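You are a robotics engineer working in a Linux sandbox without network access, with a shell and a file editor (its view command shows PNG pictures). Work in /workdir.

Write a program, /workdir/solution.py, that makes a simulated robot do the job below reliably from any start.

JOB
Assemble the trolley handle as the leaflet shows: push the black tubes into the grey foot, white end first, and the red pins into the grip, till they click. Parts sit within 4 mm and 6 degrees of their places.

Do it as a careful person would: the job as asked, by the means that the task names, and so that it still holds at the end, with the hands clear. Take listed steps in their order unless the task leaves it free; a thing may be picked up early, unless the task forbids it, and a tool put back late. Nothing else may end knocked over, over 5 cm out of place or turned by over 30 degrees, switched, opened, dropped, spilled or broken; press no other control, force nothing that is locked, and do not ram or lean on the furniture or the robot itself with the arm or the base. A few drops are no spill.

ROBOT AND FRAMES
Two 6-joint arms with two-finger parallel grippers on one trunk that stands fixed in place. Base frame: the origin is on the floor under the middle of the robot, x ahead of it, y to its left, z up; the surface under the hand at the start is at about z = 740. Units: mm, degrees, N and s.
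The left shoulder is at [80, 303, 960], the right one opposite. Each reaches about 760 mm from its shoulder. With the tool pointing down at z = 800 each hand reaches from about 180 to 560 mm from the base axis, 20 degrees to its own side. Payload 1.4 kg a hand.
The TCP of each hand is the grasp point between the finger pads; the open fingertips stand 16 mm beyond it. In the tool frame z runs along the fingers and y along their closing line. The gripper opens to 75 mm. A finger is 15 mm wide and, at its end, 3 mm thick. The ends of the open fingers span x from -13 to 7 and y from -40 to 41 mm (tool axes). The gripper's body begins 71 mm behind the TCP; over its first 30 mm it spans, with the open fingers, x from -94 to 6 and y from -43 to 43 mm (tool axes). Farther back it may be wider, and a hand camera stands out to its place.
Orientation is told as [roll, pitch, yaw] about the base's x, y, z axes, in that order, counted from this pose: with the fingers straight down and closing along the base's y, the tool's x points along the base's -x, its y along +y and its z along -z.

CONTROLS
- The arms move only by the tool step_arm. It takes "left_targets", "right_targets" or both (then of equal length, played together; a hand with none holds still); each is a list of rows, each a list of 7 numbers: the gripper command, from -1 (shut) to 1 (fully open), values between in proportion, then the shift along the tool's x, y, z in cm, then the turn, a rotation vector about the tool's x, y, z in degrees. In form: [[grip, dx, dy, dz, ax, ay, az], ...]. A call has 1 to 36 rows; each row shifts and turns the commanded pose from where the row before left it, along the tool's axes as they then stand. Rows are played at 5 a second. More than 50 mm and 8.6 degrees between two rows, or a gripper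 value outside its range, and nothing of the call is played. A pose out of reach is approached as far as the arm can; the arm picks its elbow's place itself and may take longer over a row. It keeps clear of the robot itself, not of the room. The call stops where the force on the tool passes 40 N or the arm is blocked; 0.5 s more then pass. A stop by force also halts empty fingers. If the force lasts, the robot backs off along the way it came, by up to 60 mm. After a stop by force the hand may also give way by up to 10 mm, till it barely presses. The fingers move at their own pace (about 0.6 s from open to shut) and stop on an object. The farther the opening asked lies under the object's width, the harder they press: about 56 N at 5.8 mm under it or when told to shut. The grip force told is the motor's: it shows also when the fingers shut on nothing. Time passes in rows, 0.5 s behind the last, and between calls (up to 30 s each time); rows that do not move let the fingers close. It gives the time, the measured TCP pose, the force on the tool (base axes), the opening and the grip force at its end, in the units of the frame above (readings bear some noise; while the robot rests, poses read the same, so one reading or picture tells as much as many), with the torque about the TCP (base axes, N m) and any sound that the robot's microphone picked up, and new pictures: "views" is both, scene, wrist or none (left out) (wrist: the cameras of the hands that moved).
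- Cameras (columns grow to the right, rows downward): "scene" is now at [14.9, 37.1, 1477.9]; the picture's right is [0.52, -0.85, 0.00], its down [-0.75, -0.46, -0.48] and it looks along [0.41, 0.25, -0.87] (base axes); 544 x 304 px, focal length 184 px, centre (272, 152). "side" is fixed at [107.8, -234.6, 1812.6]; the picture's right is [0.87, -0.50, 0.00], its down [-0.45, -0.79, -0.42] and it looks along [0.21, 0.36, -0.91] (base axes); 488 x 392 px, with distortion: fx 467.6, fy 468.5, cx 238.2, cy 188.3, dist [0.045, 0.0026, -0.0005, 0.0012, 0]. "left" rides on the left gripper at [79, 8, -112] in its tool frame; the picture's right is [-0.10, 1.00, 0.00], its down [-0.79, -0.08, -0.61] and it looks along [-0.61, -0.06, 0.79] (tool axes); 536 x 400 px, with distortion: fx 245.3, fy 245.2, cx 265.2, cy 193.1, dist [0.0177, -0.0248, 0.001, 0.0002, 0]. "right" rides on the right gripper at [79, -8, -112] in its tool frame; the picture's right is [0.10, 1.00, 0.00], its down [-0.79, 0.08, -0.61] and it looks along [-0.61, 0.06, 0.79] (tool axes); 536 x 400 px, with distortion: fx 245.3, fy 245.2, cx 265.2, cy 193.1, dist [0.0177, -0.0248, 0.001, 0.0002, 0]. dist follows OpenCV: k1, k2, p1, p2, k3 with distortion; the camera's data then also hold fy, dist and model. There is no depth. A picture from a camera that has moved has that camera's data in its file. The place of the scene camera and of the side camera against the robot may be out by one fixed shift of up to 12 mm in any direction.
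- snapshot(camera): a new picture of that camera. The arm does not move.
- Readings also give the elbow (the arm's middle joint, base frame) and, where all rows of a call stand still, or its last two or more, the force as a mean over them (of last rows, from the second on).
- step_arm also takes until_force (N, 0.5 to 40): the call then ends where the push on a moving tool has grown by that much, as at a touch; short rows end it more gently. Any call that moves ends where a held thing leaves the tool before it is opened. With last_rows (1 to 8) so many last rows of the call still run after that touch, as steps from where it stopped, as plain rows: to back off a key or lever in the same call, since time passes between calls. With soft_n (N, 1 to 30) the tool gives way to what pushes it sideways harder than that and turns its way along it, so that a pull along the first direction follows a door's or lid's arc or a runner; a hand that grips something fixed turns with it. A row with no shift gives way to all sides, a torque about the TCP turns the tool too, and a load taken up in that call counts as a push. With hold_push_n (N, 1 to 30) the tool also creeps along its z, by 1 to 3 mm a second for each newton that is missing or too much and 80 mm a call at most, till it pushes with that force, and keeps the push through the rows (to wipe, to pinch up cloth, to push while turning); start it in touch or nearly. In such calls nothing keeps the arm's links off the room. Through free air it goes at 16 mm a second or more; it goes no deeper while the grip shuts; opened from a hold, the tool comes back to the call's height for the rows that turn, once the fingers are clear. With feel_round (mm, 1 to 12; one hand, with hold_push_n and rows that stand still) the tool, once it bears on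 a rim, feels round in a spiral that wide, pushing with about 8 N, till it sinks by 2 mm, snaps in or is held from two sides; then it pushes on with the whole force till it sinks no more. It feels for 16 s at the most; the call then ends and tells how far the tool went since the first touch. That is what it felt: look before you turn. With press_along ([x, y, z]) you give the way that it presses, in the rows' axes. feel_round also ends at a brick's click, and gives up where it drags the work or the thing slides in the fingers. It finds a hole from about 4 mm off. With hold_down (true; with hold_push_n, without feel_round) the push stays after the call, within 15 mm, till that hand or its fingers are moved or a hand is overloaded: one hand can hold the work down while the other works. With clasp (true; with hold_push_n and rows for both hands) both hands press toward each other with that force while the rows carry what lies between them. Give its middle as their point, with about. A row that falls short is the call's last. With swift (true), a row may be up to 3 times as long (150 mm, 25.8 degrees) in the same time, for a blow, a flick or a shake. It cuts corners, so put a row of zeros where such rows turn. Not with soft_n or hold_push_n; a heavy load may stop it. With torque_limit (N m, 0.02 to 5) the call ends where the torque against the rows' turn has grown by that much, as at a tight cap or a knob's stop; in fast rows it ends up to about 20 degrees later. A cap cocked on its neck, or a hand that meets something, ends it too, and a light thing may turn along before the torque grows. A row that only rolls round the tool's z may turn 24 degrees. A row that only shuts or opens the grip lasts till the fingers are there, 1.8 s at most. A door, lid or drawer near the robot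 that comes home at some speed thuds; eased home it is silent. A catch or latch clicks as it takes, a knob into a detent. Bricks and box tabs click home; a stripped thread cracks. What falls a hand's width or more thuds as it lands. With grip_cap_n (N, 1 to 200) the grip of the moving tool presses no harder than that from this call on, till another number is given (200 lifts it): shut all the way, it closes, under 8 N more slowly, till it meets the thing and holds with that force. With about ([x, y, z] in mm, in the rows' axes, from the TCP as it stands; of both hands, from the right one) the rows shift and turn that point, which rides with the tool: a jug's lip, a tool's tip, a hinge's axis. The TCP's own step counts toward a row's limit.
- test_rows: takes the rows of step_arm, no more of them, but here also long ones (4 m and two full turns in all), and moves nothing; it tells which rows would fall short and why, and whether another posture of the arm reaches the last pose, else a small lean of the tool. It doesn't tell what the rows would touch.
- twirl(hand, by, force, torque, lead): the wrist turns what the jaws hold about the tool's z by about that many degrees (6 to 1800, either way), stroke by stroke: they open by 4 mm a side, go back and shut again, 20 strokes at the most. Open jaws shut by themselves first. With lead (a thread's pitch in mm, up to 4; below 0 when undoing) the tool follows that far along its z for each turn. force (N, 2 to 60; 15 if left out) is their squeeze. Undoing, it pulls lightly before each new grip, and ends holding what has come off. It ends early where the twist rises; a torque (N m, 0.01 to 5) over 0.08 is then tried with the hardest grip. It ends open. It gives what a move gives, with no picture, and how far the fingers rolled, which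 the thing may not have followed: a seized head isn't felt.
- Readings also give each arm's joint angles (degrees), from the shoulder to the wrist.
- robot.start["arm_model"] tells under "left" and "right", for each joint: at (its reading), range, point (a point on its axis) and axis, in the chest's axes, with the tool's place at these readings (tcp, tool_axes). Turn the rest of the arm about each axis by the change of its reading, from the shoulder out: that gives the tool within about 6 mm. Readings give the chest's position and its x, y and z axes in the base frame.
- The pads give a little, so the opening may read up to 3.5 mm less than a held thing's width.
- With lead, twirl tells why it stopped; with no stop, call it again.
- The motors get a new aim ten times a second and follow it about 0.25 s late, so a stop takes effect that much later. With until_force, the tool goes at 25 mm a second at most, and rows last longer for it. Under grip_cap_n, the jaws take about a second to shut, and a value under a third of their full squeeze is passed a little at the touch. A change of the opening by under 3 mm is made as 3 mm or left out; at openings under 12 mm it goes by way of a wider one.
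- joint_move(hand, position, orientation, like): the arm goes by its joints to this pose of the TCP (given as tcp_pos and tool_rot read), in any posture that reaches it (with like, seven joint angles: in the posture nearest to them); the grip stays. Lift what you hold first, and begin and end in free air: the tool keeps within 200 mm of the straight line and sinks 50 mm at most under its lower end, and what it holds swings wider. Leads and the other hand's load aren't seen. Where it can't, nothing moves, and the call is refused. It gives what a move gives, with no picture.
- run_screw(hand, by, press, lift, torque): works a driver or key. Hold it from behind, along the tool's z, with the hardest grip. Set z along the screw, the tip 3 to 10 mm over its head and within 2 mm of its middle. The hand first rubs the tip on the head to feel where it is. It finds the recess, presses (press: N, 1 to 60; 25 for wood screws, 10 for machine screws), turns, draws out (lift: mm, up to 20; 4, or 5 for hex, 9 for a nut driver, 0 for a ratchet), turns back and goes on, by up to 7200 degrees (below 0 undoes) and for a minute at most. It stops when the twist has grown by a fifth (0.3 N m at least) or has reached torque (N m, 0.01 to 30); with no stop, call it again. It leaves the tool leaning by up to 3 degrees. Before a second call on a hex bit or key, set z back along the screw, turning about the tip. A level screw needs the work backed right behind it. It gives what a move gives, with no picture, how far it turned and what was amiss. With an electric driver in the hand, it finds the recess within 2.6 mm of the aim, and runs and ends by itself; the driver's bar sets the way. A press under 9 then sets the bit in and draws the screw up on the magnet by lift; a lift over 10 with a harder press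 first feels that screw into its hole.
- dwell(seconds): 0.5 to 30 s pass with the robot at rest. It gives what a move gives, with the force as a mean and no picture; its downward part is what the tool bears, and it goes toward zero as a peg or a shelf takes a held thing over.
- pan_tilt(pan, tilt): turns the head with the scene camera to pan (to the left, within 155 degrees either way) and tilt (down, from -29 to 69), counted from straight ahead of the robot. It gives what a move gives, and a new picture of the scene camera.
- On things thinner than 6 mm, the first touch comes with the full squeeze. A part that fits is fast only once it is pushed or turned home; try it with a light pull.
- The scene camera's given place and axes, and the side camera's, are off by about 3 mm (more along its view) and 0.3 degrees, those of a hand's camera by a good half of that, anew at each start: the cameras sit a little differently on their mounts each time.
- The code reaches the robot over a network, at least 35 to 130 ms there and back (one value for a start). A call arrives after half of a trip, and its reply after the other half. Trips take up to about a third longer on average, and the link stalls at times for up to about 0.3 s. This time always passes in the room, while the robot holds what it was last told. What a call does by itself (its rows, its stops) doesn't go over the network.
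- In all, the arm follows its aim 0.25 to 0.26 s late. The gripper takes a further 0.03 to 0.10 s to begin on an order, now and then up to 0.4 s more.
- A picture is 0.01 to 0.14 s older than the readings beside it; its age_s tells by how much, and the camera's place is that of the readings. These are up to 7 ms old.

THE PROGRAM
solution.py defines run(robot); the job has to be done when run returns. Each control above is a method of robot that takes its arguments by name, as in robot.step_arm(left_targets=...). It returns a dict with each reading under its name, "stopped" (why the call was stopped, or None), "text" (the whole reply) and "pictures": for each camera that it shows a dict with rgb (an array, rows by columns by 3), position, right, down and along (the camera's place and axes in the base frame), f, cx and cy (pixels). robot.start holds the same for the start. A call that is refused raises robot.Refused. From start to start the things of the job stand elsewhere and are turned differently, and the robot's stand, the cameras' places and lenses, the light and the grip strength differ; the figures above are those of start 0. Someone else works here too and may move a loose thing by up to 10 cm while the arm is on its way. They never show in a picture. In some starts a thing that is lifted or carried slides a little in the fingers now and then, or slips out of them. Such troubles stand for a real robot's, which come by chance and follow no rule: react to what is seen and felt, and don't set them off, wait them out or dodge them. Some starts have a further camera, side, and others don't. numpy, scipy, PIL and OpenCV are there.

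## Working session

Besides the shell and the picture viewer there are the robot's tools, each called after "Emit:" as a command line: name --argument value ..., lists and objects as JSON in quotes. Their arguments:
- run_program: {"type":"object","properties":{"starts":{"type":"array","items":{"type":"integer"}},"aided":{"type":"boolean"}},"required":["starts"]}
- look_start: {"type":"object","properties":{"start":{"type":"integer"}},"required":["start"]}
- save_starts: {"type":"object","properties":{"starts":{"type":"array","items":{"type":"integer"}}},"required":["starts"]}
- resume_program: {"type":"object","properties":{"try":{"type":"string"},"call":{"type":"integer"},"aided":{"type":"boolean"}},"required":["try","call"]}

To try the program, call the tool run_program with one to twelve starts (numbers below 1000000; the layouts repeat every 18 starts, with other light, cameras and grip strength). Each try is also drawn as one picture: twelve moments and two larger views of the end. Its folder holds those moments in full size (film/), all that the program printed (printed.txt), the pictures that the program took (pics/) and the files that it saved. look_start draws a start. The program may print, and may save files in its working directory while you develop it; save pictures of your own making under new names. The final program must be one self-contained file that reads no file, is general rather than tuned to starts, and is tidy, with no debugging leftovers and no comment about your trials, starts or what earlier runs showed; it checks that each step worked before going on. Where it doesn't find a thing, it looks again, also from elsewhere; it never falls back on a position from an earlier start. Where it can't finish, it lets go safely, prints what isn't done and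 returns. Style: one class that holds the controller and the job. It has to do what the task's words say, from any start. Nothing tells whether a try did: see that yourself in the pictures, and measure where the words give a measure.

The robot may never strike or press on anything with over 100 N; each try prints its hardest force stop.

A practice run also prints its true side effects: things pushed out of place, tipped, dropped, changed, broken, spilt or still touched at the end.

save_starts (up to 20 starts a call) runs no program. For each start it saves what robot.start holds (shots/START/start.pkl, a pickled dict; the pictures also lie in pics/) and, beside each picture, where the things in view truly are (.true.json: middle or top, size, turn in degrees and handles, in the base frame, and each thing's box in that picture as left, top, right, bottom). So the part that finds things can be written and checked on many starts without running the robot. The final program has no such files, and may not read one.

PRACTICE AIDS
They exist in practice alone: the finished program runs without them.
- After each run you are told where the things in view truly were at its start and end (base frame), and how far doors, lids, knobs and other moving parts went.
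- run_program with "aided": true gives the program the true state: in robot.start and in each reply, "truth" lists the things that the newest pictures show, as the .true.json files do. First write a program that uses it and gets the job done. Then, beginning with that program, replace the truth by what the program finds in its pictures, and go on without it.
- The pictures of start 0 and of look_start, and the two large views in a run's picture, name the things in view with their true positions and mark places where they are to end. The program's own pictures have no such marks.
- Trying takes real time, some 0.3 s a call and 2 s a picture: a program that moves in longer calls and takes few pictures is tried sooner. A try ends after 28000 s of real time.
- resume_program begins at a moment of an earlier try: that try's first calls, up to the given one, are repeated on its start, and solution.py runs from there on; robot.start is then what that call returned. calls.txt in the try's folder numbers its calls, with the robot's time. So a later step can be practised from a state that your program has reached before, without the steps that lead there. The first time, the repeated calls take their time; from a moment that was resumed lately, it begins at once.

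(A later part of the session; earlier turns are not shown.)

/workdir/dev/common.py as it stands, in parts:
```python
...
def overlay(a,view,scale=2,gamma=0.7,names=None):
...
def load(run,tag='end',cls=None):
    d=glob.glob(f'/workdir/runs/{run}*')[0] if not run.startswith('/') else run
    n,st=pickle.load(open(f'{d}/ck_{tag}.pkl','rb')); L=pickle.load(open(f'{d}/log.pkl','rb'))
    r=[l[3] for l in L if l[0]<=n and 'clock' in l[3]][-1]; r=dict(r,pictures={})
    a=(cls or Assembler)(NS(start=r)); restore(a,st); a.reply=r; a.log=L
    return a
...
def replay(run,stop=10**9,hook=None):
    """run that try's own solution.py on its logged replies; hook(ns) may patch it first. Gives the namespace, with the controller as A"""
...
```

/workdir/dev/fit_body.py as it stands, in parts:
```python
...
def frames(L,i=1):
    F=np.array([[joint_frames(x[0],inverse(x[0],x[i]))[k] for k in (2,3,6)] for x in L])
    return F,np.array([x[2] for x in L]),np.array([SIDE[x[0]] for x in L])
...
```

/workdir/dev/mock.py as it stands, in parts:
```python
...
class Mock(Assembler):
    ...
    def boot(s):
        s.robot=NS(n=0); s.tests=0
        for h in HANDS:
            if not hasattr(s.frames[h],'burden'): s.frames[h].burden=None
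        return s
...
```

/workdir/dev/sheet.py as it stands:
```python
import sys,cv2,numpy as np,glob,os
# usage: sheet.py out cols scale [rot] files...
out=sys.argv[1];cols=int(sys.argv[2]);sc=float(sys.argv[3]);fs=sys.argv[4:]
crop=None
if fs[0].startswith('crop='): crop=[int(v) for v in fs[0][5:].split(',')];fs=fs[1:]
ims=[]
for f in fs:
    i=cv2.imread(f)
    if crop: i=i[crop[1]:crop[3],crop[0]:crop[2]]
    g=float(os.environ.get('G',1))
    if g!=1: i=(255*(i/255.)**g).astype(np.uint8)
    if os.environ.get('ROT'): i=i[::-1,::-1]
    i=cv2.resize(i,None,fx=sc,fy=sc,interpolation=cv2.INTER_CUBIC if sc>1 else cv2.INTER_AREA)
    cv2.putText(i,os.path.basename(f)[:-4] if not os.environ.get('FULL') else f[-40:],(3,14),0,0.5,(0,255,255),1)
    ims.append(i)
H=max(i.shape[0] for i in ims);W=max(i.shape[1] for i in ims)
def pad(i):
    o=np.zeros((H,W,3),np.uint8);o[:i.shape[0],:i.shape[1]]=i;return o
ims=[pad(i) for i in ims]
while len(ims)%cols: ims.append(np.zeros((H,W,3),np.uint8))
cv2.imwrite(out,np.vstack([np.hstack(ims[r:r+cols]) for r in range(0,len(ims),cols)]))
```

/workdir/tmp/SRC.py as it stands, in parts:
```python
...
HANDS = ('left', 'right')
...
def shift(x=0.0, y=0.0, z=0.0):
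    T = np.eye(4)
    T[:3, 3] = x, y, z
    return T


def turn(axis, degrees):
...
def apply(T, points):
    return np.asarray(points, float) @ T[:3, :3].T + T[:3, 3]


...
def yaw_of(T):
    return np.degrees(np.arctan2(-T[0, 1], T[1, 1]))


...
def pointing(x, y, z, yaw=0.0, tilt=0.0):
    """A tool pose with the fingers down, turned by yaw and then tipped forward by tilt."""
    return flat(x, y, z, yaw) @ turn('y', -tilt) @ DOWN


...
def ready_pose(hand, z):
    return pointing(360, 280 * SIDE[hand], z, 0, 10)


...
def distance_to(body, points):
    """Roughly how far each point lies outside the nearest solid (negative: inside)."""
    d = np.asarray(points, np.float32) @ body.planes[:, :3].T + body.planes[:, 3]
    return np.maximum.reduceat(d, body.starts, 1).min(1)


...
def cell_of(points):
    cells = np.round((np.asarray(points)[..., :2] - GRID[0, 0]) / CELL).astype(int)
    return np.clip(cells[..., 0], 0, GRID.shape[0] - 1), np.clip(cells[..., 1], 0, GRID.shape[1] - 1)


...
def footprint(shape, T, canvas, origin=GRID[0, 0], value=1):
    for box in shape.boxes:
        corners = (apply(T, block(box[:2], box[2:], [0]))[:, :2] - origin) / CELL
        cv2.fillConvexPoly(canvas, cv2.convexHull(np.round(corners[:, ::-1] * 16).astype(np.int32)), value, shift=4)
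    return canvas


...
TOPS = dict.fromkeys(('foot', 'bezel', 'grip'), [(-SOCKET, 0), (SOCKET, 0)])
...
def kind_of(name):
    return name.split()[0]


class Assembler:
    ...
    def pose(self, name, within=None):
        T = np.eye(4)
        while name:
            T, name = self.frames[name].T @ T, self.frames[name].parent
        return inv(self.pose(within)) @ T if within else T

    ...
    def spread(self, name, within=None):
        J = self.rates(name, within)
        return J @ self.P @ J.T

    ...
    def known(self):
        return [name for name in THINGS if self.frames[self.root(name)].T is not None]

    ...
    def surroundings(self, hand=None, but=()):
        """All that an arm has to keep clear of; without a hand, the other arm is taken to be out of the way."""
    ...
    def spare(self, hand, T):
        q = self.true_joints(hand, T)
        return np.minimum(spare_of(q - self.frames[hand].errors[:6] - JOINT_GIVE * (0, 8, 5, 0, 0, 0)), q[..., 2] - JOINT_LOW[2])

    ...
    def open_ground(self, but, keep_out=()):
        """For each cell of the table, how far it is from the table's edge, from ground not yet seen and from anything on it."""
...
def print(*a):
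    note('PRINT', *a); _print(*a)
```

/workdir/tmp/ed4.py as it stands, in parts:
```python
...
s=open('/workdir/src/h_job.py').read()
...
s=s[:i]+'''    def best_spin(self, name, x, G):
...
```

```bash
cd /workdir && cat src/f_move.py; cat dev/whole.py; cat dev/stress.py
```

```text
    # ---- moving

    def true_joints(self, hand, T):
        return inverse(hand, arm_base(hand) @ inv(self.pose(hand + ' base')) @ T)

    def joints_for(self, hand, T, push):
        """The joint readings that put a hand truly at T, the lead that the soft joints need for a push, and their friction."""
        arm, q = self.frames[hand], self.true_joints(hand, T)
        frames = joint_frames(hand, q)
        offset, give, play = arm.errors.reshape(3, 6)
        if arm.burden is not None:
            push = push + wrench(T, apply(T, arm.burden), (0, 0, WEIGHT))
        torque = push @ jacobian(hand, frames) / 1000
        load = own_weight(hand, frames) - torque
        error = offset + give * load + play * np.exp(-np.linalg.norm(q - arm.true_q) / 20)
        return q - error, torque / JOINT_SPRING - DROOP_BY_LOAD * load, friction(load)

    def row(self, hand, A, B):
        return [self.grip[hand], *np.round(to_twist(inv(A) @ B) / ROW_UNITS, 2).tolist()]

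    def send(self, paths):
        """Play paths of commanded joint angles, one for each hand that moves."""
        rows, last = {hand: [] for hand in paths}, dict(self.command)
        for i in range(max(map(len, paths.values()))):
            ends = {hand: (inverse(hand, last[hand]), path[min(i, len(path) - 1)]) for hand, path in paths.items()}
            steps = np.array([to_twist(inv(last[hand]) @ forward(hand, goal)) for hand, (_, goal) in ends.items()])
            count = int((np.linalg.norm(steps.reshape(-1, 2, 3), axis=2) / (46, 8)).max()) + 1
            for hand, (start, goal) in ends.items():
                for share in np.arange(1, count + 1) / count:
                    rows[hand].append(self.row(hand, last[hand], forward(hand, start + share * (goal - start))))
                    last[hand] = last[hand] @ from_twist(rows[hand][-1][1:] * ROW_UNITS)
        total = len(next(iter(rows.values())))
        for batch in np.array_split(np.arange(total), (total + 35) // 36):
            self.step({hand: [rows[hand][i] for i in batch] for hand in paths})

    def call(self, control, **arguments):
        try:
            return getattr(self.robot, control)(**arguments)
        except self.robot.Refused as why:
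            raise Trouble(why) from None

    def step(self, rows, views='none'):
        reply = self.call('step_arm', **{hand + '_targets': rows[hand] for hand in rows}, views=views)
        self.snapped |= 'snap' in reply['text']
        why = reply['stopped'] or ('out of reach' in reply['text'] and 'out of reach')
        for hand in rows:
            for row in rows[hand]:
                self.command[hand] = self.command[hand] @ from_twist(row[1:] * ROW_UNITS)
            lag = to_twist(inv(self.command[hand]) @ read_pose(reply, hand))
            if np.linalg.norm(lag[3:]) > 7 + np.linalg.norm(reply[hand + '_ft_force']) / 2:
                why = why or 'the %s arm did not follow' % hand
        for hand in HANDS if reply['stopped'] else rows if why else ():
            arm, self.command[hand] = self.frames[hand], read_pose(reply, hand)
            arm.aim, arm.heading, arm.bias, arm.adrift = inverse(hand, self.command[hand]), np.zeros(6), np.zeros(6), True
        self.take(reply)
        if why:
            raise Trouble(why)

    def set_command(self, hand):
        """After a stop the commanded pose is known only roughly; a joint move on the spot sets it anew."""
        here = self.reply
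        self.frames[hand].adrift = False
        reply = self.call('joint_move', hand=hand, position=here[hand + '_tcp_pos'], orientation=here[hand + '_tool_rot'],
                          like=here[hand + '_joint angles'])
        self.command[hand] = read_pose(here, hand)
        self.take(reply)

    def commands(self, hand, poses, pushes=None):
        """The joint commands that lead a hand through true poses, ahead of the joints' friction, and the state that they leave it in."""
        arm, path = self.frames[hand], []
        aim, heading, bias = arm.q, arm.heading, arm.bias
        for T, push in zip(poses, np.zeros((len(poses), 6)) if pushes is None else pushes):
            goal, lead, drag = self.joints_for(hand, T, push)
            aim, heading, bias = goal, np.clip(heading + (goal - aim) / 0.15, -1, 1), bias * np.exp(-np.linalg.norm(goal - aim) / 80)
            path.append(np.clip(goal + lead + bias + heading * drag, JOINT_LOW - (3, 3, 0, 3, 3, 3), JOINT_HIGH + 3))
        return path, (aim, heading, bias)

    def follow(self, ways, pushes=None):
        """Lead hands through true poses; pushes lists the wrench to exert at each pose."""
        paths = {}
        for hand, poses in ways.items():
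            arm = self.frames[hand]
            paths[hand], (arm.aim, arm.heading, arm.bias) = self.commands(hand, poses, (pushes or {}).get(hand))
        self.send(paths)

    def settle(self, hand, T, point=(0, 0, 10), tolerance=1.3):
        """Correct in free air till a point that rides with the tool is where it would be with the tool at T."""
        arm = self.frames[hand]
        for _ in range(4):
            if np.linalg.norm(apply(self.pose(hand), point) - apply(T, point)) < tolerance:
                break
            short = arm.aim - arm.q
            arm.bias = np.clip(arm.bias + short * np.where(short * arm.heading > 0, 0.7, 0.3), -MOST_BIAS, MOST_BIAS)
            self.follow({hand: [T, T]})

    def move(self, hand, T, pace=10.0):
        self.follow({hand: glide(hand, self.pose(hand), T, pace) + [T]})

    def set_jaws(self, hand, width):
        self.grip[hand] = float(np.clip(width / 37.5 - 1, -1, 1))
        self.step({hand: [[self.grip[hand]] + [0.0] * 6] * 2})

    def look(self, hand, first=()):
        self.step({hand: [[self.grip[hand]] + [0.0] * 6]}, views='wrist')
        return self.study(hand, first)

    # ---- keeping clear

    def load_of(self, hand):
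        return [name for name in self.known() if self.holder(name) == hand]

    def surroundings(self, hand=None, but=()):
        """All that an arm has to keep clear of; without a hand, the other arm is taken to be out of the way."""
        things = [apply(self.pose(name), solid) for name in self.known() if name not in but
                  for solid in self.frames[name].shape.bulk.solids]
        rest = [BASE_PLATE] + self.walls + self.gaps + (self.fixtures or [])
        if hand:
            other = self.frames[OTHER[hand]]
            rest += [apply(self.pose(OTHER[hand]), solid) for solid in finger_solids(other.width) + PALM]
            base = self.pose(OTHER[hand] + ' base') @ inv(arm_base(OTHER[hand]))
            rest += [apply(base, solid) for solid in arm_solids(OTHER[hand], other.true_q)]
        return faces_of(things + rest, [0] * len(things) + [6] * len(rest))

    def spare(self, hand, T):
        q = self.true_joints(hand, T)
        return np.minimum(spare_of(q - self.frames[hand].errors[:6] - JOINT_GIVE * (0, 8, 5, 0, 0, 0)), q[..., 2] - JOINT_LOW[2])

    def fingers(self, T, width):
        return apply(T, self.finger_skin + np.sign(self.finger_skin) * (0, width / 2, 0))

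    def room(self, hand, T, width, world, cargo=np.zeros((0, 3))):
        """The least clearance of a hand at T and of the points that it carries; negative where it would touch."""
        frames = joint_frames(hand, self.true_joints(hand, T))
        base = T @ inv(frames[-1])
        body = np.vstack([apply(base @ frames[k], points) for k, points in self.arm_skin])
        near = np.vstack([self.fingers(T, width), apply(T, cargo)])
        return min(distance_to(world, near).min(), distance_to(world, body).min() - 3, body[:, 2].min() - TABLE - 4)

    def allowed(self, hand, poses):
        """Whether the robot would lead a hand through these poses without stopping short of its own body."""
        path = self.commands(hand, poses)[0][::-(len(poses) // 35 + 1)][::-1]
        way = [self.command[hand]] + [forward(hand, q) for q in path]
        return 'short' not in self.call('test_rows', **{hand + '_targets': [self.row(hand, A, B) for A, B in zip(way, way[1:])]})['text']

    def routes(self, hand, start, T):
        """Stops that might lead a hand from one pose to another: plain ways at rising heights, then ways that turn the tool elsewhere."""
        ends, ready = [shift(max(NEAR_BODY - P[0, 3], 0)) @ drawn_in(hand, P) for P in (start, T)], ready_pose(hand, 0)
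        plain = [[start, T], ends, [start, *ends, T], [start, ends[0], ready, ends[1], T], [ends[0], ready, ends[1]]]
        line = glide(hand, start, T)
        wide = [[start, shift(*(x, y * SIDE[hand], 0) - P[:3, 3]) @ P, T]
                for P in (T, line[len(line) // 2], start) for x in (300, 380) for y in (300, 150, 450)]
        for lift, via in [*product((0, 30, 70, 140, 220), plain), *product((40, 100), wide)]:
            top = min(start[2, 3], T[2, 3]) + lift
            yield [start] + [shift(0, 0, max(top - P[2, 3], 0)) @ P for P in via] + [T]

    def way_to(self, hand, T):
        """Legs of tool poses that lead to T over whatever lies between, or none."""
        load, start = self.load_of(hand), self.pose(hand)
        cargo = np.vstack([np.zeros((0, 3))] + [apply(self.pose(name, hand), self.frames[name].shape.skin) for name in load])
        world, width = self.surroundings(hand, load), self.frames[hand].width
        room = min(self.room(hand, end, width, world, cargo) for end in (start, T)) - 1
        spare = min(0, *(self.spare(hand, end) for end in (start, T))) - 1
        for margin, stops in product(sorted({min(room, 11), min(room, 4)}, reverse=True), self.routes(hand, start, T)):
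            legs = [glide(hand, A, B) for A, B in zip(stops, stops[1:]) if np.abs(A - B).max() > 1e-3] or [[T]]
            poses = sum(legs, [])
            if (self.spare(hand, np.array(poses)).min() > spare and all(self.room(hand, P, width, world, cargo) > margin for P in poses)
                    and self.allowed(hand, poses)):
                return [poses] if len(poses) < 34 else legs
        return []

    def travel(self, hand, T, way=None):
        way = way or self.way_to(hand, T)
        if not way:
            raise Trouble('no free way for the %s hand' % hand)
        for leg in way:
            self.follow({hand: leg + [leg[-1]]})

    def park(self, hand):
        if np.linalg.norm(self.pose(hand)[:3, 3] - PARKED[hand][:3]) > 50:
            self.travel(hand, pointing(*PARKED[hand]))

    def make_way(self, hand):
        if not self.load_of(OTHER[hand]):
            self.park(OTHER[hand])
exec(open('/workdir/dev/mock.py').read())
traced(Assembler,['shift_part','set_free','join','recover','bring_back'])
_print=lambda *a:None
TRIES=4
twist=float(sys.argv[1])
for run in sys.argv[2:]:
    a=load(run,'survey',Mock).boot(); a.note_gaps(); LOG.clear(); t=time.time()
    ok=a.attempt(a.place_foot); sp=a.least_spare(a.site[None])[0] if ok else -1; site=a.site.copy()
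    for k,st in enumerate(STEPS):
        if k==2 and twist: a.frames['foot'].T=a.frames['foot'].T@turn('z',twist)
        ok=ok and a.attempt(a.fit_next,*st)
    sys.stdout.write(f"{run} site {site[:2,3]} {yaw_of(site):.0f} spare {sp:.0f} {'ok' if ok else 'FAIL'} moves {sum('shift_part' in l for l in LOG)} back {sum('bring_back' in l for l in LOG)} {time.time()-t:.0f}s "+' | '.join(l.replace('PRINT ','') for l in LOG if l.startswith(('PRINT','!!','dragged')))[:200]+'\n'); sys.stdout.flush()
exec(open('/workdir/dev/mock.py').read())
traced(Assembler,['shift_part','set_free','join','recover'])
_print=lambda *a:None
TRIES=3
mode,seed,count=sys.argv[1],int(sys.argv[2]),int(sys.argv[3])
runs=[d for d in sorted(glob.glob('/workdir/runs/04[23]_*')) if os.path.exists(d+'/ck_7pin.pkl')]
tags=['foot','0outer','1outer','2bezel','3inner','4inner','5grip','6pin']
for i in range(seed,seed+count):
    rng=np.random.default_rng(i); d=runs[rng.integers(len(runs))]; k=7 if mode=='pin' else int(rng.integers(6))
    a=load(d,tags[k],Mock).boot(); kind,x=STEPS[k]
    for h in HANDS: a.let_go(h); a.park(h)
    name=min([n for n in PARTS if kind_of(n)==kind and a.frames[n].line is None],key=lambda n:np.linalg.norm((a.pose(n)-a.seat(n,x))[:2,3]))
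    ground=a.open_ground([name]); T0=a.pose(name)
    for _ in range(500):
        if mode=='pin': T=flat(rng.uniform(190,620),rng.uniform(-450,420),TABLE,rng.uniform(-180,180))
        else: T=shift(*apply(turn('z',rng.uniform(0,360)),(rng.uniform(60,100),0,0)))@T0@turn('z',rng.uniform(-25,25))
        if ground[cell_of(apply(T,a.frames[name].shape.skin))].min()>15: break
    a.lay(name,T,0.5,0.5); LOG.clear(); t=time.time(); a.tests=0
    ok=a.attempt(a.fit_next,kind,x)
    sys.stdout.write(f"{i} {d[18:]} {name} at {T[:2,3].round()} {yaw_of(T):.0f} {'ok' if ok else 'FAIL'} moves {sum('shift_part' in l for l in LOG)} tests {a.tests} {time.time()-t:.0f}s "+' | '.join(l.replace('PRINT ','') for l in LOG if l.startswith(('PRINT','!!','dragged')))[:200]+'\n'); sys.stdout.flush()
```

```bash
cd /workdir && cat dev/mock.py && ls runs/050_start226/film && grep -h "^site\|drag" runs/04[0-9]_start{10,28,46,100,154}/notes.txt runs/047_start208/notes.txt 2>/dev/null | head -40
```

```text
exec(open('/workdir/dev/common.py').read())
CAPX=pickle.load(open('/workdir/tmp/caps.pkl','rb'))
def body_clear(hand,T,w):
    F=joint_frames(hand,inverse(hand,T)); x=CAPX; out=[]
    for j,k,f in ((0,2,0),(1,3,0),(2,6,0),(3,6,1),(3,6,-1),(5,6,0),(6,6,0)):
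        v=x[4+7*j:11+7*j]; p=(v[:3]+np.linspace(0,1,7)[:,None]*(v[3:6]-v[:3]))*(1,f or SIDE[hand],1)+(0,f*w/2,0)
        p=apply(F[k],p); d=np.maximum(np.array([-300,-x[1],x[2]])-p,p-x[[0,1,3]])
        out.append((np.linalg.norm(np.maximum(d,0),axis=-1)+np.minimum(d.max(-1),0)).min()-v[6])
    return min(out)
class Mock(Assembler):
    """kinematic stand-in: commands are reached at once, everything is seen."""
    def boot(s):
        s.robot=NS(n=0); s.tests=0
        for h in HANDS:
            if not hasattr(s.frames[h],'burden'): s.frames[h].burden=None
        return s
    def follow(s,ways,pushes=None):
        s.robot.n+=1
        for h,p in ways.items():
            arm=s.frames[h]; sp=s.spare(h,np.array(p)).min()
            if sp<-3: note('!! spare',h,sp.round(1))
            c=min(body_clear(h,forward(h,q),arm.width) for q in s.commands(h,p)[0])
            if c<-3: note('!! body',h,c.round(1))
            arm.q=arm.aim=s.joints_for(h,p[-1],np.zeros(6))[0]; arm.load=own_weight(h,joint_frames(h,arm.q)); arm.errors[12:]=0; s.pose_arm(h); s.command[h]=forward(h,arm.q)
            arm.width=(s.grip[h]+1)*37.5 if s.grip[h]>-1 else arm.width
    def settle(s,*a,**k): pass
    def set_jaws(s,h,w):
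        s.grip[h]=w/37.5-1; s.frames[h].width=w if w>0 else getattr(s,'next_width',0); s.next_width=0
    def close_on(s,h,n,hold):
        s.next_width=hold.width; super().close_on(h,n,hold)
    def look(s,h,first=()):
        s.robot.n+=1; s.reply['clock']+=1
        for n in s.known(): s.frames[n].seen=s.reply['clock']
        return NS(clock=s.reply['clock'])
    def note_mat(s,v): pass
    def watch(s,n): pass
    def search(s,names):
        for n in names: s.frames[n].seen=s.reply['clock']+1
    def press(s,T,line,stroke,force,skew=(0,0)):
        super().press(T,line,stroke,force,skew); s.snapped=force>12
    def push_home(s,n,x): s.shove(n,x,0,4)
    def drag(s,n):
        T=s.pose(n); ok=super().drag(n)
        if ok: s.frames[n].T=shift(*s.pose(n)[:3,3]-T[:3,3])@s.frames[n].T; note('dragged',n,T[:3,3],s.pose(n)[:3,3])
        return ok
    def allowed(s,h,poses):
        s.tests+=1; w=s.frames[h].width
        return all(body_clear(h,forward(h,q),w)>-3 for q in s.commands(h,poses)[0]) and s.spare(h,np.array(poses)).min()>-5
00_0s.png
01_23s.png
02_54s.png
03_73s.png
04_106s.png
05_133s.png
06_174s.png
07_226s.png
08_294s.png
09_368s.png
10_489s.png
11_586s.png
site [390. 150. 753.] 5.0
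[221 176s] drag outer 2
[558 256s] drag outer 2
[1065 761s] drag inner 2
site [390. 315. 753.] 5.0
[649 830s] drag inner 2
site [390. 330. 753.] 5.0
[796 824s] drag inner 2
[993 891s] drag inner 2
[1156 891s] drag inner 2
[1319 891s] drag inner 2
[1482 891s] drag inner 2
[1645 891s] drag inner 2
[1808 891s] drag inner 2
[1971 891s] drag inner 2
[2134 891s] drag inner 2
[2297 891s] drag inner 2
[2460 891s] drag inner 2
site [390. 330. 753.] -0.0
[304 280s] drag outer 2
   at Trouble attempt:1976 > fit_next:1997 > join:1946 > enter:1902 > fetch:1701 > set_free:1658 > drag:1576 > move:1138 > follow:1125 > send:1079 > step:1099
[411 324s] drag outer 2
   at Trouble attempt:1976 > fit_next:1997 > join:1946 > enter:1902 > fetch:1701 > set_free:1658 > drag:1584 > search:1280 > overview:1230 > park:1218 > travel:1212
site [390. 330. 753.] -0.0
[353 335s] drag outer 2
   at Trouble attempt:1985 > fit_next:2006 > join:1955 > enter:1911 > fetch:1709 > set_free:1666 > drag:1582
[580 636s] drag inner 2
site [375. 135. 753.] 5.0
[297 211s] drag outer 2
[581 281s] drag outer 2
[819 346s] drag outer 2
[1035 346s] drag outer 2
[1251 346s] drag outer 2
[1467 346s] drag outer 2
[1683 346s] drag outer 2
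[1899 346s] drag outer 2
[2115 346s] drag outer 2
[2331 346s] drag outer 2
[2547 346s] drag outer 2
[2763 346s] drag outer 2
```

```bash
cd /workdir && python3 dev/sheet.py tmp/s.png 2 1 runs/050_start226/film/00_*.png runs/050_start226/film/11_*.png runs/050_start226/pics/000_scene.png runs/050_start226/pics/00[1-9]_scene.png
```

```text
(no output)
```

View /workdir/tmp/s.png

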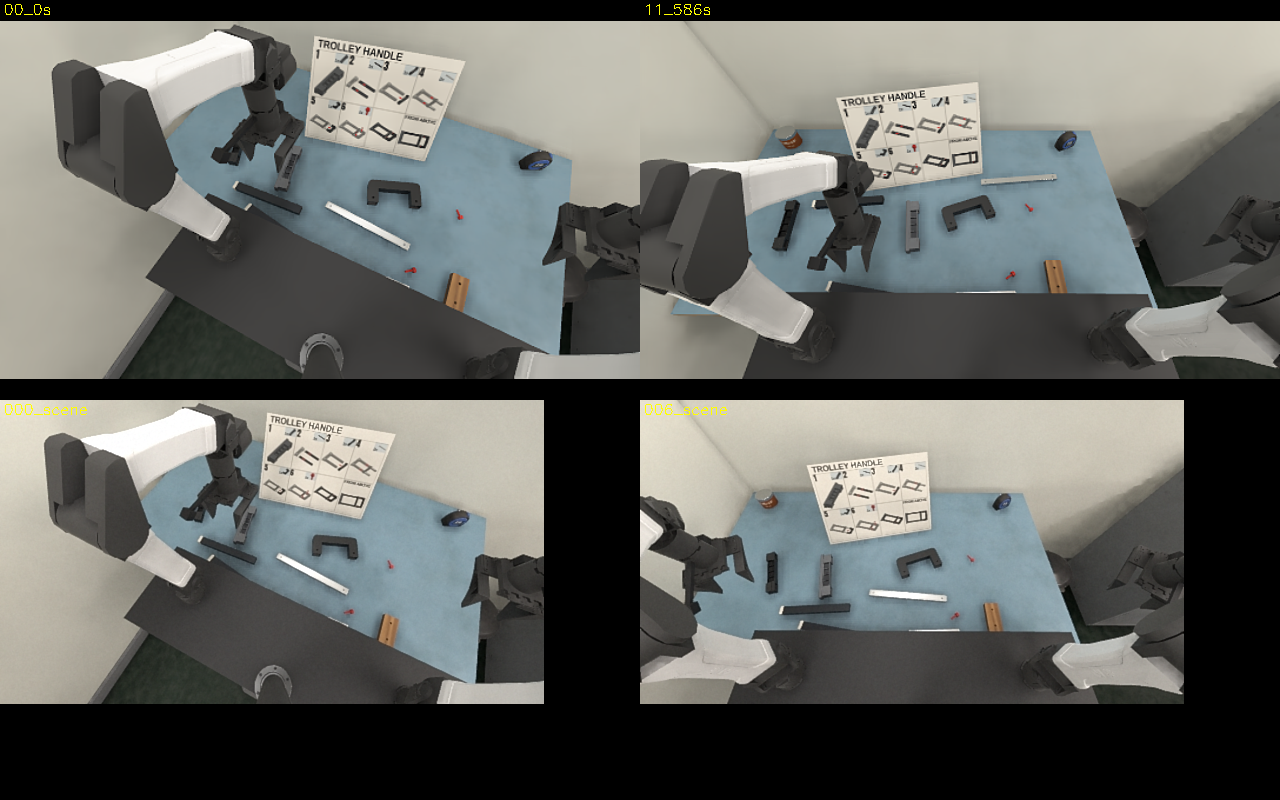

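```bash
cd /workdir && cat > tmp/d226.py <<'E'
exec(open('/workdir/dev/mock.py').read())
import collections
def pic(a,name,ground,fn):
    im=np.dstack([np.clip(ground*6,0,255).astype(np.uint8)]*3); im[...,0]=np.maximum(im[...,0],a.table*90)
    m=footprint(a.frames[name].shape,a.pose(name),np.zeros_like(a.table)); im[m>0]=(0,0,255)
    cv2.imwrite(fn,cv2.resize(im[::-1,::-1],None,fx=1.5,fy=1.5,interpolation=cv2.INTER_NEAREST))
for run,tag in (('050_start226','foot'),('050_start226','end')):
    a=load(run,tag,Mock).boot(); name='outer 2'
    print(run,tag,{n:(a.pose(n)[:2,3].round(),round(yaw_of(a.pose(n)))) for n in a.known()})
    thing, T, world, ground = a.frames[name], a.pose(name), a.surroundings(None, [name]), a.open_ground([name])
    pic(a,name,ground,f'tmp/g_{tag}.png')
    body = apply(T, thing.shape.skin)
    print('now world',distance_to(world,body).min().round(1),'ground',ground[cell_of(body)].min())
    tops = np.reshape([(x, y, thing.shape.rest) for x, y in TOPS[kind_of(name)]], (-1, 3))
    for hand, point, swing in product(HANDS, apply(T, tops), (0, 25, -25, 50, -50)):
        toward = turn('z', swing)[:3, :2] @ (ready_pose(hand, 0)[:2, 3] - point[:2]); toward /= np.linalg.norm(toward)
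        lengths = list(takewhile(lambda length: distance_to(world, body + length * toward).min() > 4, range(20, 121, 20)))
        length = max((length for length in lengths if ground[cell_of(body + length * toward)].min() > 6), default=0)
        n=0
        if length>20:
            for yaw, tilt, roll in product(range(-180, 180, 30), (15, 25, 35, 45, 55), (0, 90, -90, 180)):
                start = pointing(*point, yaw, tilt) @ turn('z', roll) @ shift(0, 0, -16)
                poses = np.array([shift(0, 0, 25) @ start, start, shift(*length * toward) @ start])
                n+=a.spare(hand, poses).min()>8
        print(hand,point[:2].round(),swing,toward[:2].round(2),lengths[-1:],length,round(toward @ (point - T[:3, 3])),n)
E
python3 tmp/d226.py; python3 dev/sheet.py tmp/s.png 1 1 tmp/g_foot.png tmp/g_end.png
```

```text
050_start226 foot {'foot': (array([388., 151.]), 5), 'outer 1': (array([257., 329.]), 3), 'outer 2': (array([185., 255.]), -10), 'bezel': (array([394., 521.]), 19), 'inner 1': (array([250.,  40.]), 5), 'inner 2': (array([174.,  45.]), 2), 'grip': (array([435., -23.]), 110), 'pin 1': (array([ 232., -139.]), 34), 'pin 2': (array([ 457., -225.]), -51), 'block': (array([ 226., -265.]), 0)}
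now world -4.0 ground 0.0
left [169. 161.] 0 [0.8 0.5] [] 0 -63 0
left [169. 161.] 25 [0.6 0.8] [] 0 -87 0
left [169. 161.] -25 [1.  0.1] [] 0 -27 0
left [169. 161.] 50 [0.1 1. ] [] 0 -95 0
left [169. 161.] -50 [ 0.9 -0.3] [] 0 14 0
left [185. 255.] 0 [1.  0.1] [] 0 0 0
left [185. 255.] 25 [0.8 0.6] [] 0 0 0
left [185. 255.] -25 [ 1.  -0.3] [] 0 0 0
left [185. 255.] 50 [0.5 0.8] [] 0 0 0
left [185. 255.] -50 [ 0.7 -0.7] [] 0 0 0
left [201. 349.] 0 [ 0.9 -0.4] [] 0 -23 0
left [201. 349.] 25 [1. 0.] [] 0 19 0
left [201. 349.] -25 [ 0.7 -0.8] [] 0 -59 0
left [201. 349.] 50 [0.9 0.5] [] 0 56 0
left [201. 349.] -50 [ 0.3 -1. ] [] 0 -85 0
right [169. 161.] 0 [ 0.4 -0.9] [] 0 80 0
right [169. 161.] 25 [ 0.8 -0.7] [] 0 50 0
right [169. 161.] -25 [-0. -1.] [] 0 94 0
right [169. 161.] 50 [ 1.  -0.3] [] 0 12 0
right [169. 161.] -50 [-0.5 -0.9] [] 0 91 0
right [185. 255.] 0 [ 0.3 -0.9] [] 0 0 0
right [185. 255.] 25 [ 0.7 -0.7] [] 0 0 0
right [185. 255.] -25 [-0.1 -1. ] [] 0 0 0
right [185. 255.] 50 [ 0.9 -0.4] [] 0 0 0
right [185. 255.] -50 [-0.5 -0.8] [] 0 0 0
right [201. 349.] 0 [ 0.2 -1. ] [] 0 -87 0
right [201. 349.] 25 [ 0.6 -0.8] [] 0 -63 0
right [201. 349.] -25 [-0.2 -1. ] [] 0 -95 0
right [201. 349.] 50 [ 0.9 -0.4] [] 0 -26 0
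right [201. 349.] -50 [-0.6 -0.8] [] 0 -85 0
050_start226 end {'foot': (array([388., 151.]), 5), 'outer 1': (array([476., 374.]), 5), 'outer 2': (array([184., 255.]), -10), 'bezel': (array([391., 547.]), 5), 'inner 1': (array([ 571., -208.]), 5), 'inner 2': (array([173.,  45.]), 2), 'grip': (array([435., -23.]), 110), 'pin 1': (array([ 232., -139.]), 34), 'pin 2': (array([ 457., -225.]), -52), 'block': (array([ 226., -265.]), 0)}
now world -4.0 ground 0.0
left [169. 161.] 0 [0.8 0.5] [] 0 -63 0
left [169. 161.] 25 [0.6 0.8] [] 0 -87 0
left [169. 161.] -25 [1.  0.1] [] 0 -27 0
left [169. 161.] 50 [0.1 1. ] [] 0 -95 0
left [169. 161.] -50 [ 0.9 -0.3] [] 0 14 0
left [184. 255.] 0 [1.  0.1] [] 0 0 0
left [184. 255.] 25 [0.8 0.6] [] 0 0 0
left [184. 255.] -25 [ 1.  -0.3] [] 0 0 0
left [184. 255.] 50 [0.5 0.8] [] 0 0 0
left [184. 255.] -50 [ 0.8 -0.7] [] 0 0 0
left [200. 348.] 0 [ 0.9 -0.4] [] 0 -22 0
left [200. 348.] 25 [1. 0.] [] 0 19 0
left [200. 348.] -25 [ 0.7 -0.8] [] 0 -59 0
left [200. 348.] 50 [0.9 0.5] [] 0 56 0
left [200. 348.] -50 [ 0.3 -1. ] [] 0 -85 0
right [169. 161.] 0 [ 0.4 -0.9] [] 0 80 0
right [169. 161.] 25 [ 0.8 -0.7] [] 0 50 0
right [169. 161.] -25 [-0. -1.] [] 0 94 0
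right [169. 161.] 50 [ 1.  -0.3] [] 0 11 0
right [169. 161.] -50 [-0.5 -0.9] [] 0 91 0
right [184. 255.] 0 [ 0.3 -0.9] [] 0 0 0
right [184. 255.] 25 [ 0.7 -0.7] [] 0 0 0
right [184. 255.] -25 [-0.1 -1. ] [] 0 0 0
right [184. 255.] 50 [ 0.9 -0.4] [] 0 0 0
right [184. 255.] -50 [-0.5 -0.8] [] 0 0 0
right [200. 348.] 0 [ 0.2 -1. ] [] 0 -87 0
right [200. 348.] 25 [ 0.6 -0.8] [] 0 -63 0
right [200. 348.] -25 [-0.2 -1. ] [] 0 -95 0
right [200. 348.] 50 [ 0.9 -0.4] [] 0 -26 0
right [200. 348.] -50 [-0.6 -0.8] [] 0 -85 0
```

View /workdir/tmp/s.png

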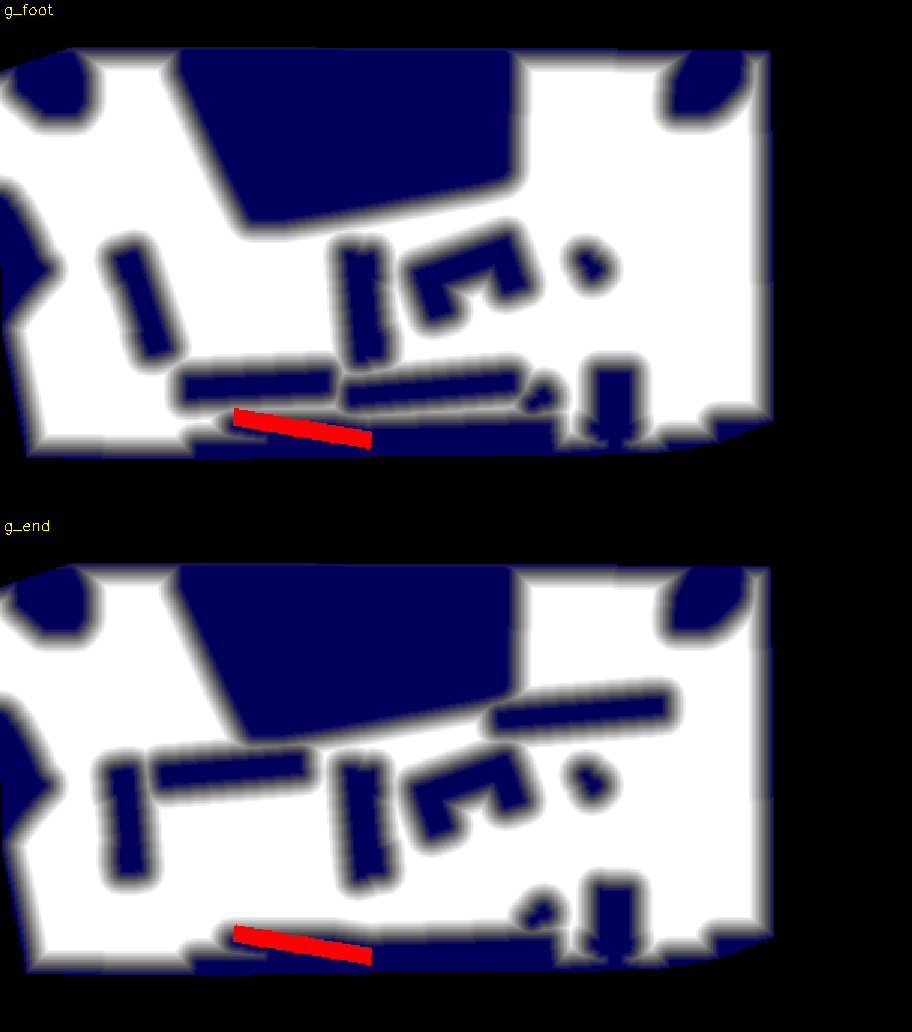

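```bash
cd /workdir && cat > tmp/r226.py <<'E'
exec(open('dev/common.py').read())
ims=[]
def hook(ns):
    A=ns['Assembler']; me=A.measure; R=ns['R']
    def measure(a,view,name):
        if name=='inner 2':
            fit=a.fit(view,name); b=a.pose(name)[:3,3].round(0); sp=np.sqrt(np.diag(a.spread(name)))[:2].round(1)
        r=me(a,view,name)
        if name=='inner 2' and fit:
            print(R.n,view.hand,b,sp,'->',a.pose(name)[:3,3].round(0),r,{k:round(float(v),2) for k,v in vars(fit).items() if np.ndim(v)==0})
            if r is not None:
                im=np.ascontiguousarray(overlay(a,view,1,names=['inner 2','outer 2'])); cv2.putText(im,f'{R.n} {r}',(3,14),0,0.5,(0,255,255),1); ims.append(im)
        return r
    A.measure=measure
    rs=A.read_scene
    def read_scene(a,names):
        rs(a,names); print(R.n,'scene',names,{n:a.pose(n)[:2,3].round() for n in names if n in a.known() and n[:5] in('inner','outer')})
    A.read_scene=read_scene
ns=replay('050_start226',720,hook)
ims=ims[:9]
while len(ims)%3: ims.append(ims[0]*0)
cv2.imwrite('tmp/s.png',np.vstack([np.hstack(ims[i:i+3]) for i in range(0,len(ims),3)]))
E
python3 tmp/r226.py 2>&1 | grep -v '^\[\|^shove\|^press\|^CK\|^review\|^site' | cut -c1-250 | tail -50
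```

```text
5 scene ('foot', 'outer 1', 'outer 2', 'bezel', 'inner 1', 'inner 2', 'grip', 'pin 1', 'pin 2', 'block') {'outer 1': array([255., 330.]), 'inner 1': array([305.,  15.])}
36 scene ['outer 2', 'inner 2'] {}
45 left [172.  45. 746.] [4. 4.] -> [173.  45. 747.] True {'seen': 350.39, 'length': 350.39, 'ends': 1.0, 'agreement': 1.0, 'support': 0.97}
50 right [173.  45. 747.] [1.7 4. ] -> [173.  45. 747.] True {'seen': 822.9, 'length': 870.27, 'ends': 1.0, 'agreement': 0.98, 'support': 0.94}
108 left [173.  45. 746.] [1.6 4. ] -> [173.  45. 746.] True {'seen': 1035.65, 'length': 1035.65, 'ends': 1.0, 'agreement': 0.96, 'support': 0.94}
110 left [173.  45. 747.] [1.5 4. ] -> [173.  45. 747.] True {'seen': 867.55, 'length': 867.55, 'ends': 1.0, 'agreement': 1.0, 'support': 1.0}
118 left [173.  45. 747.] [1.5 2.4] -> [173.  45. 747.] True {'seen': 1104.6, 'length': 1126.92, 'ends': 1.0, 'agreement': 0.96, 'support': 0.94}
121 left [173.  45. 747.] [1.5 2.2] -> [173.  45. 747.] True {'seen': 916.99, 'length': 916.99, 'ends': 1.0, 'agreement': 0.99, 'support': 0.93}
127 left [173.  45. 747.] [1.5 2.2] -> [173.  45. 747.] True {'seen': 819.09, 'length': 823.56, 'ends': 1.0, 'agreement': 0.97, 'support': 0.97}
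Trouble: no way to take the outer 2
394 right [174.  45. 747.] [1.5 2.2] -> [174.  45. 747.] True {'seen': 804.43, 'length': 804.43, 'ends': 1.0, 'agreement': 1.0, 'support': 0.98}
396 right [174.  45. 747.] [1.5 2.2] -> [174.  45. 747.] True {'seen': 945.86, 'length': 945.86, 'ends': 1.0, 'agreement': 1.0, 'support': 1.0}
400 right [174.  45. 747.] [1.5 2.2] -> [174.  45. 747.] True {'seen': 912.87, 'length': 912.87, 'ends': 1.0, 'agreement': 1.0, 'support': 0.99}
Trouble: cannot get the outer 2 into the right hand
583 left [173.  45. 747.] [1.5 2.2] -> [173.  45. 747.] True {'seen': 339.67, 'length': 343.41, 'ends': 1.0, 'agreement': 0.96, 'support': 0.91}
Trouble: no way to take the outer 2
Trouble: cannot get the outer 2 into the right hand
708 left [173.  45. 747.] [1.5 2.2] -> [173.  45. 747.] True {'seen': 359.3, 'length': 363.15, 'ends': 1.0, 'agreement': 0.95, 'support': 0.91}
```

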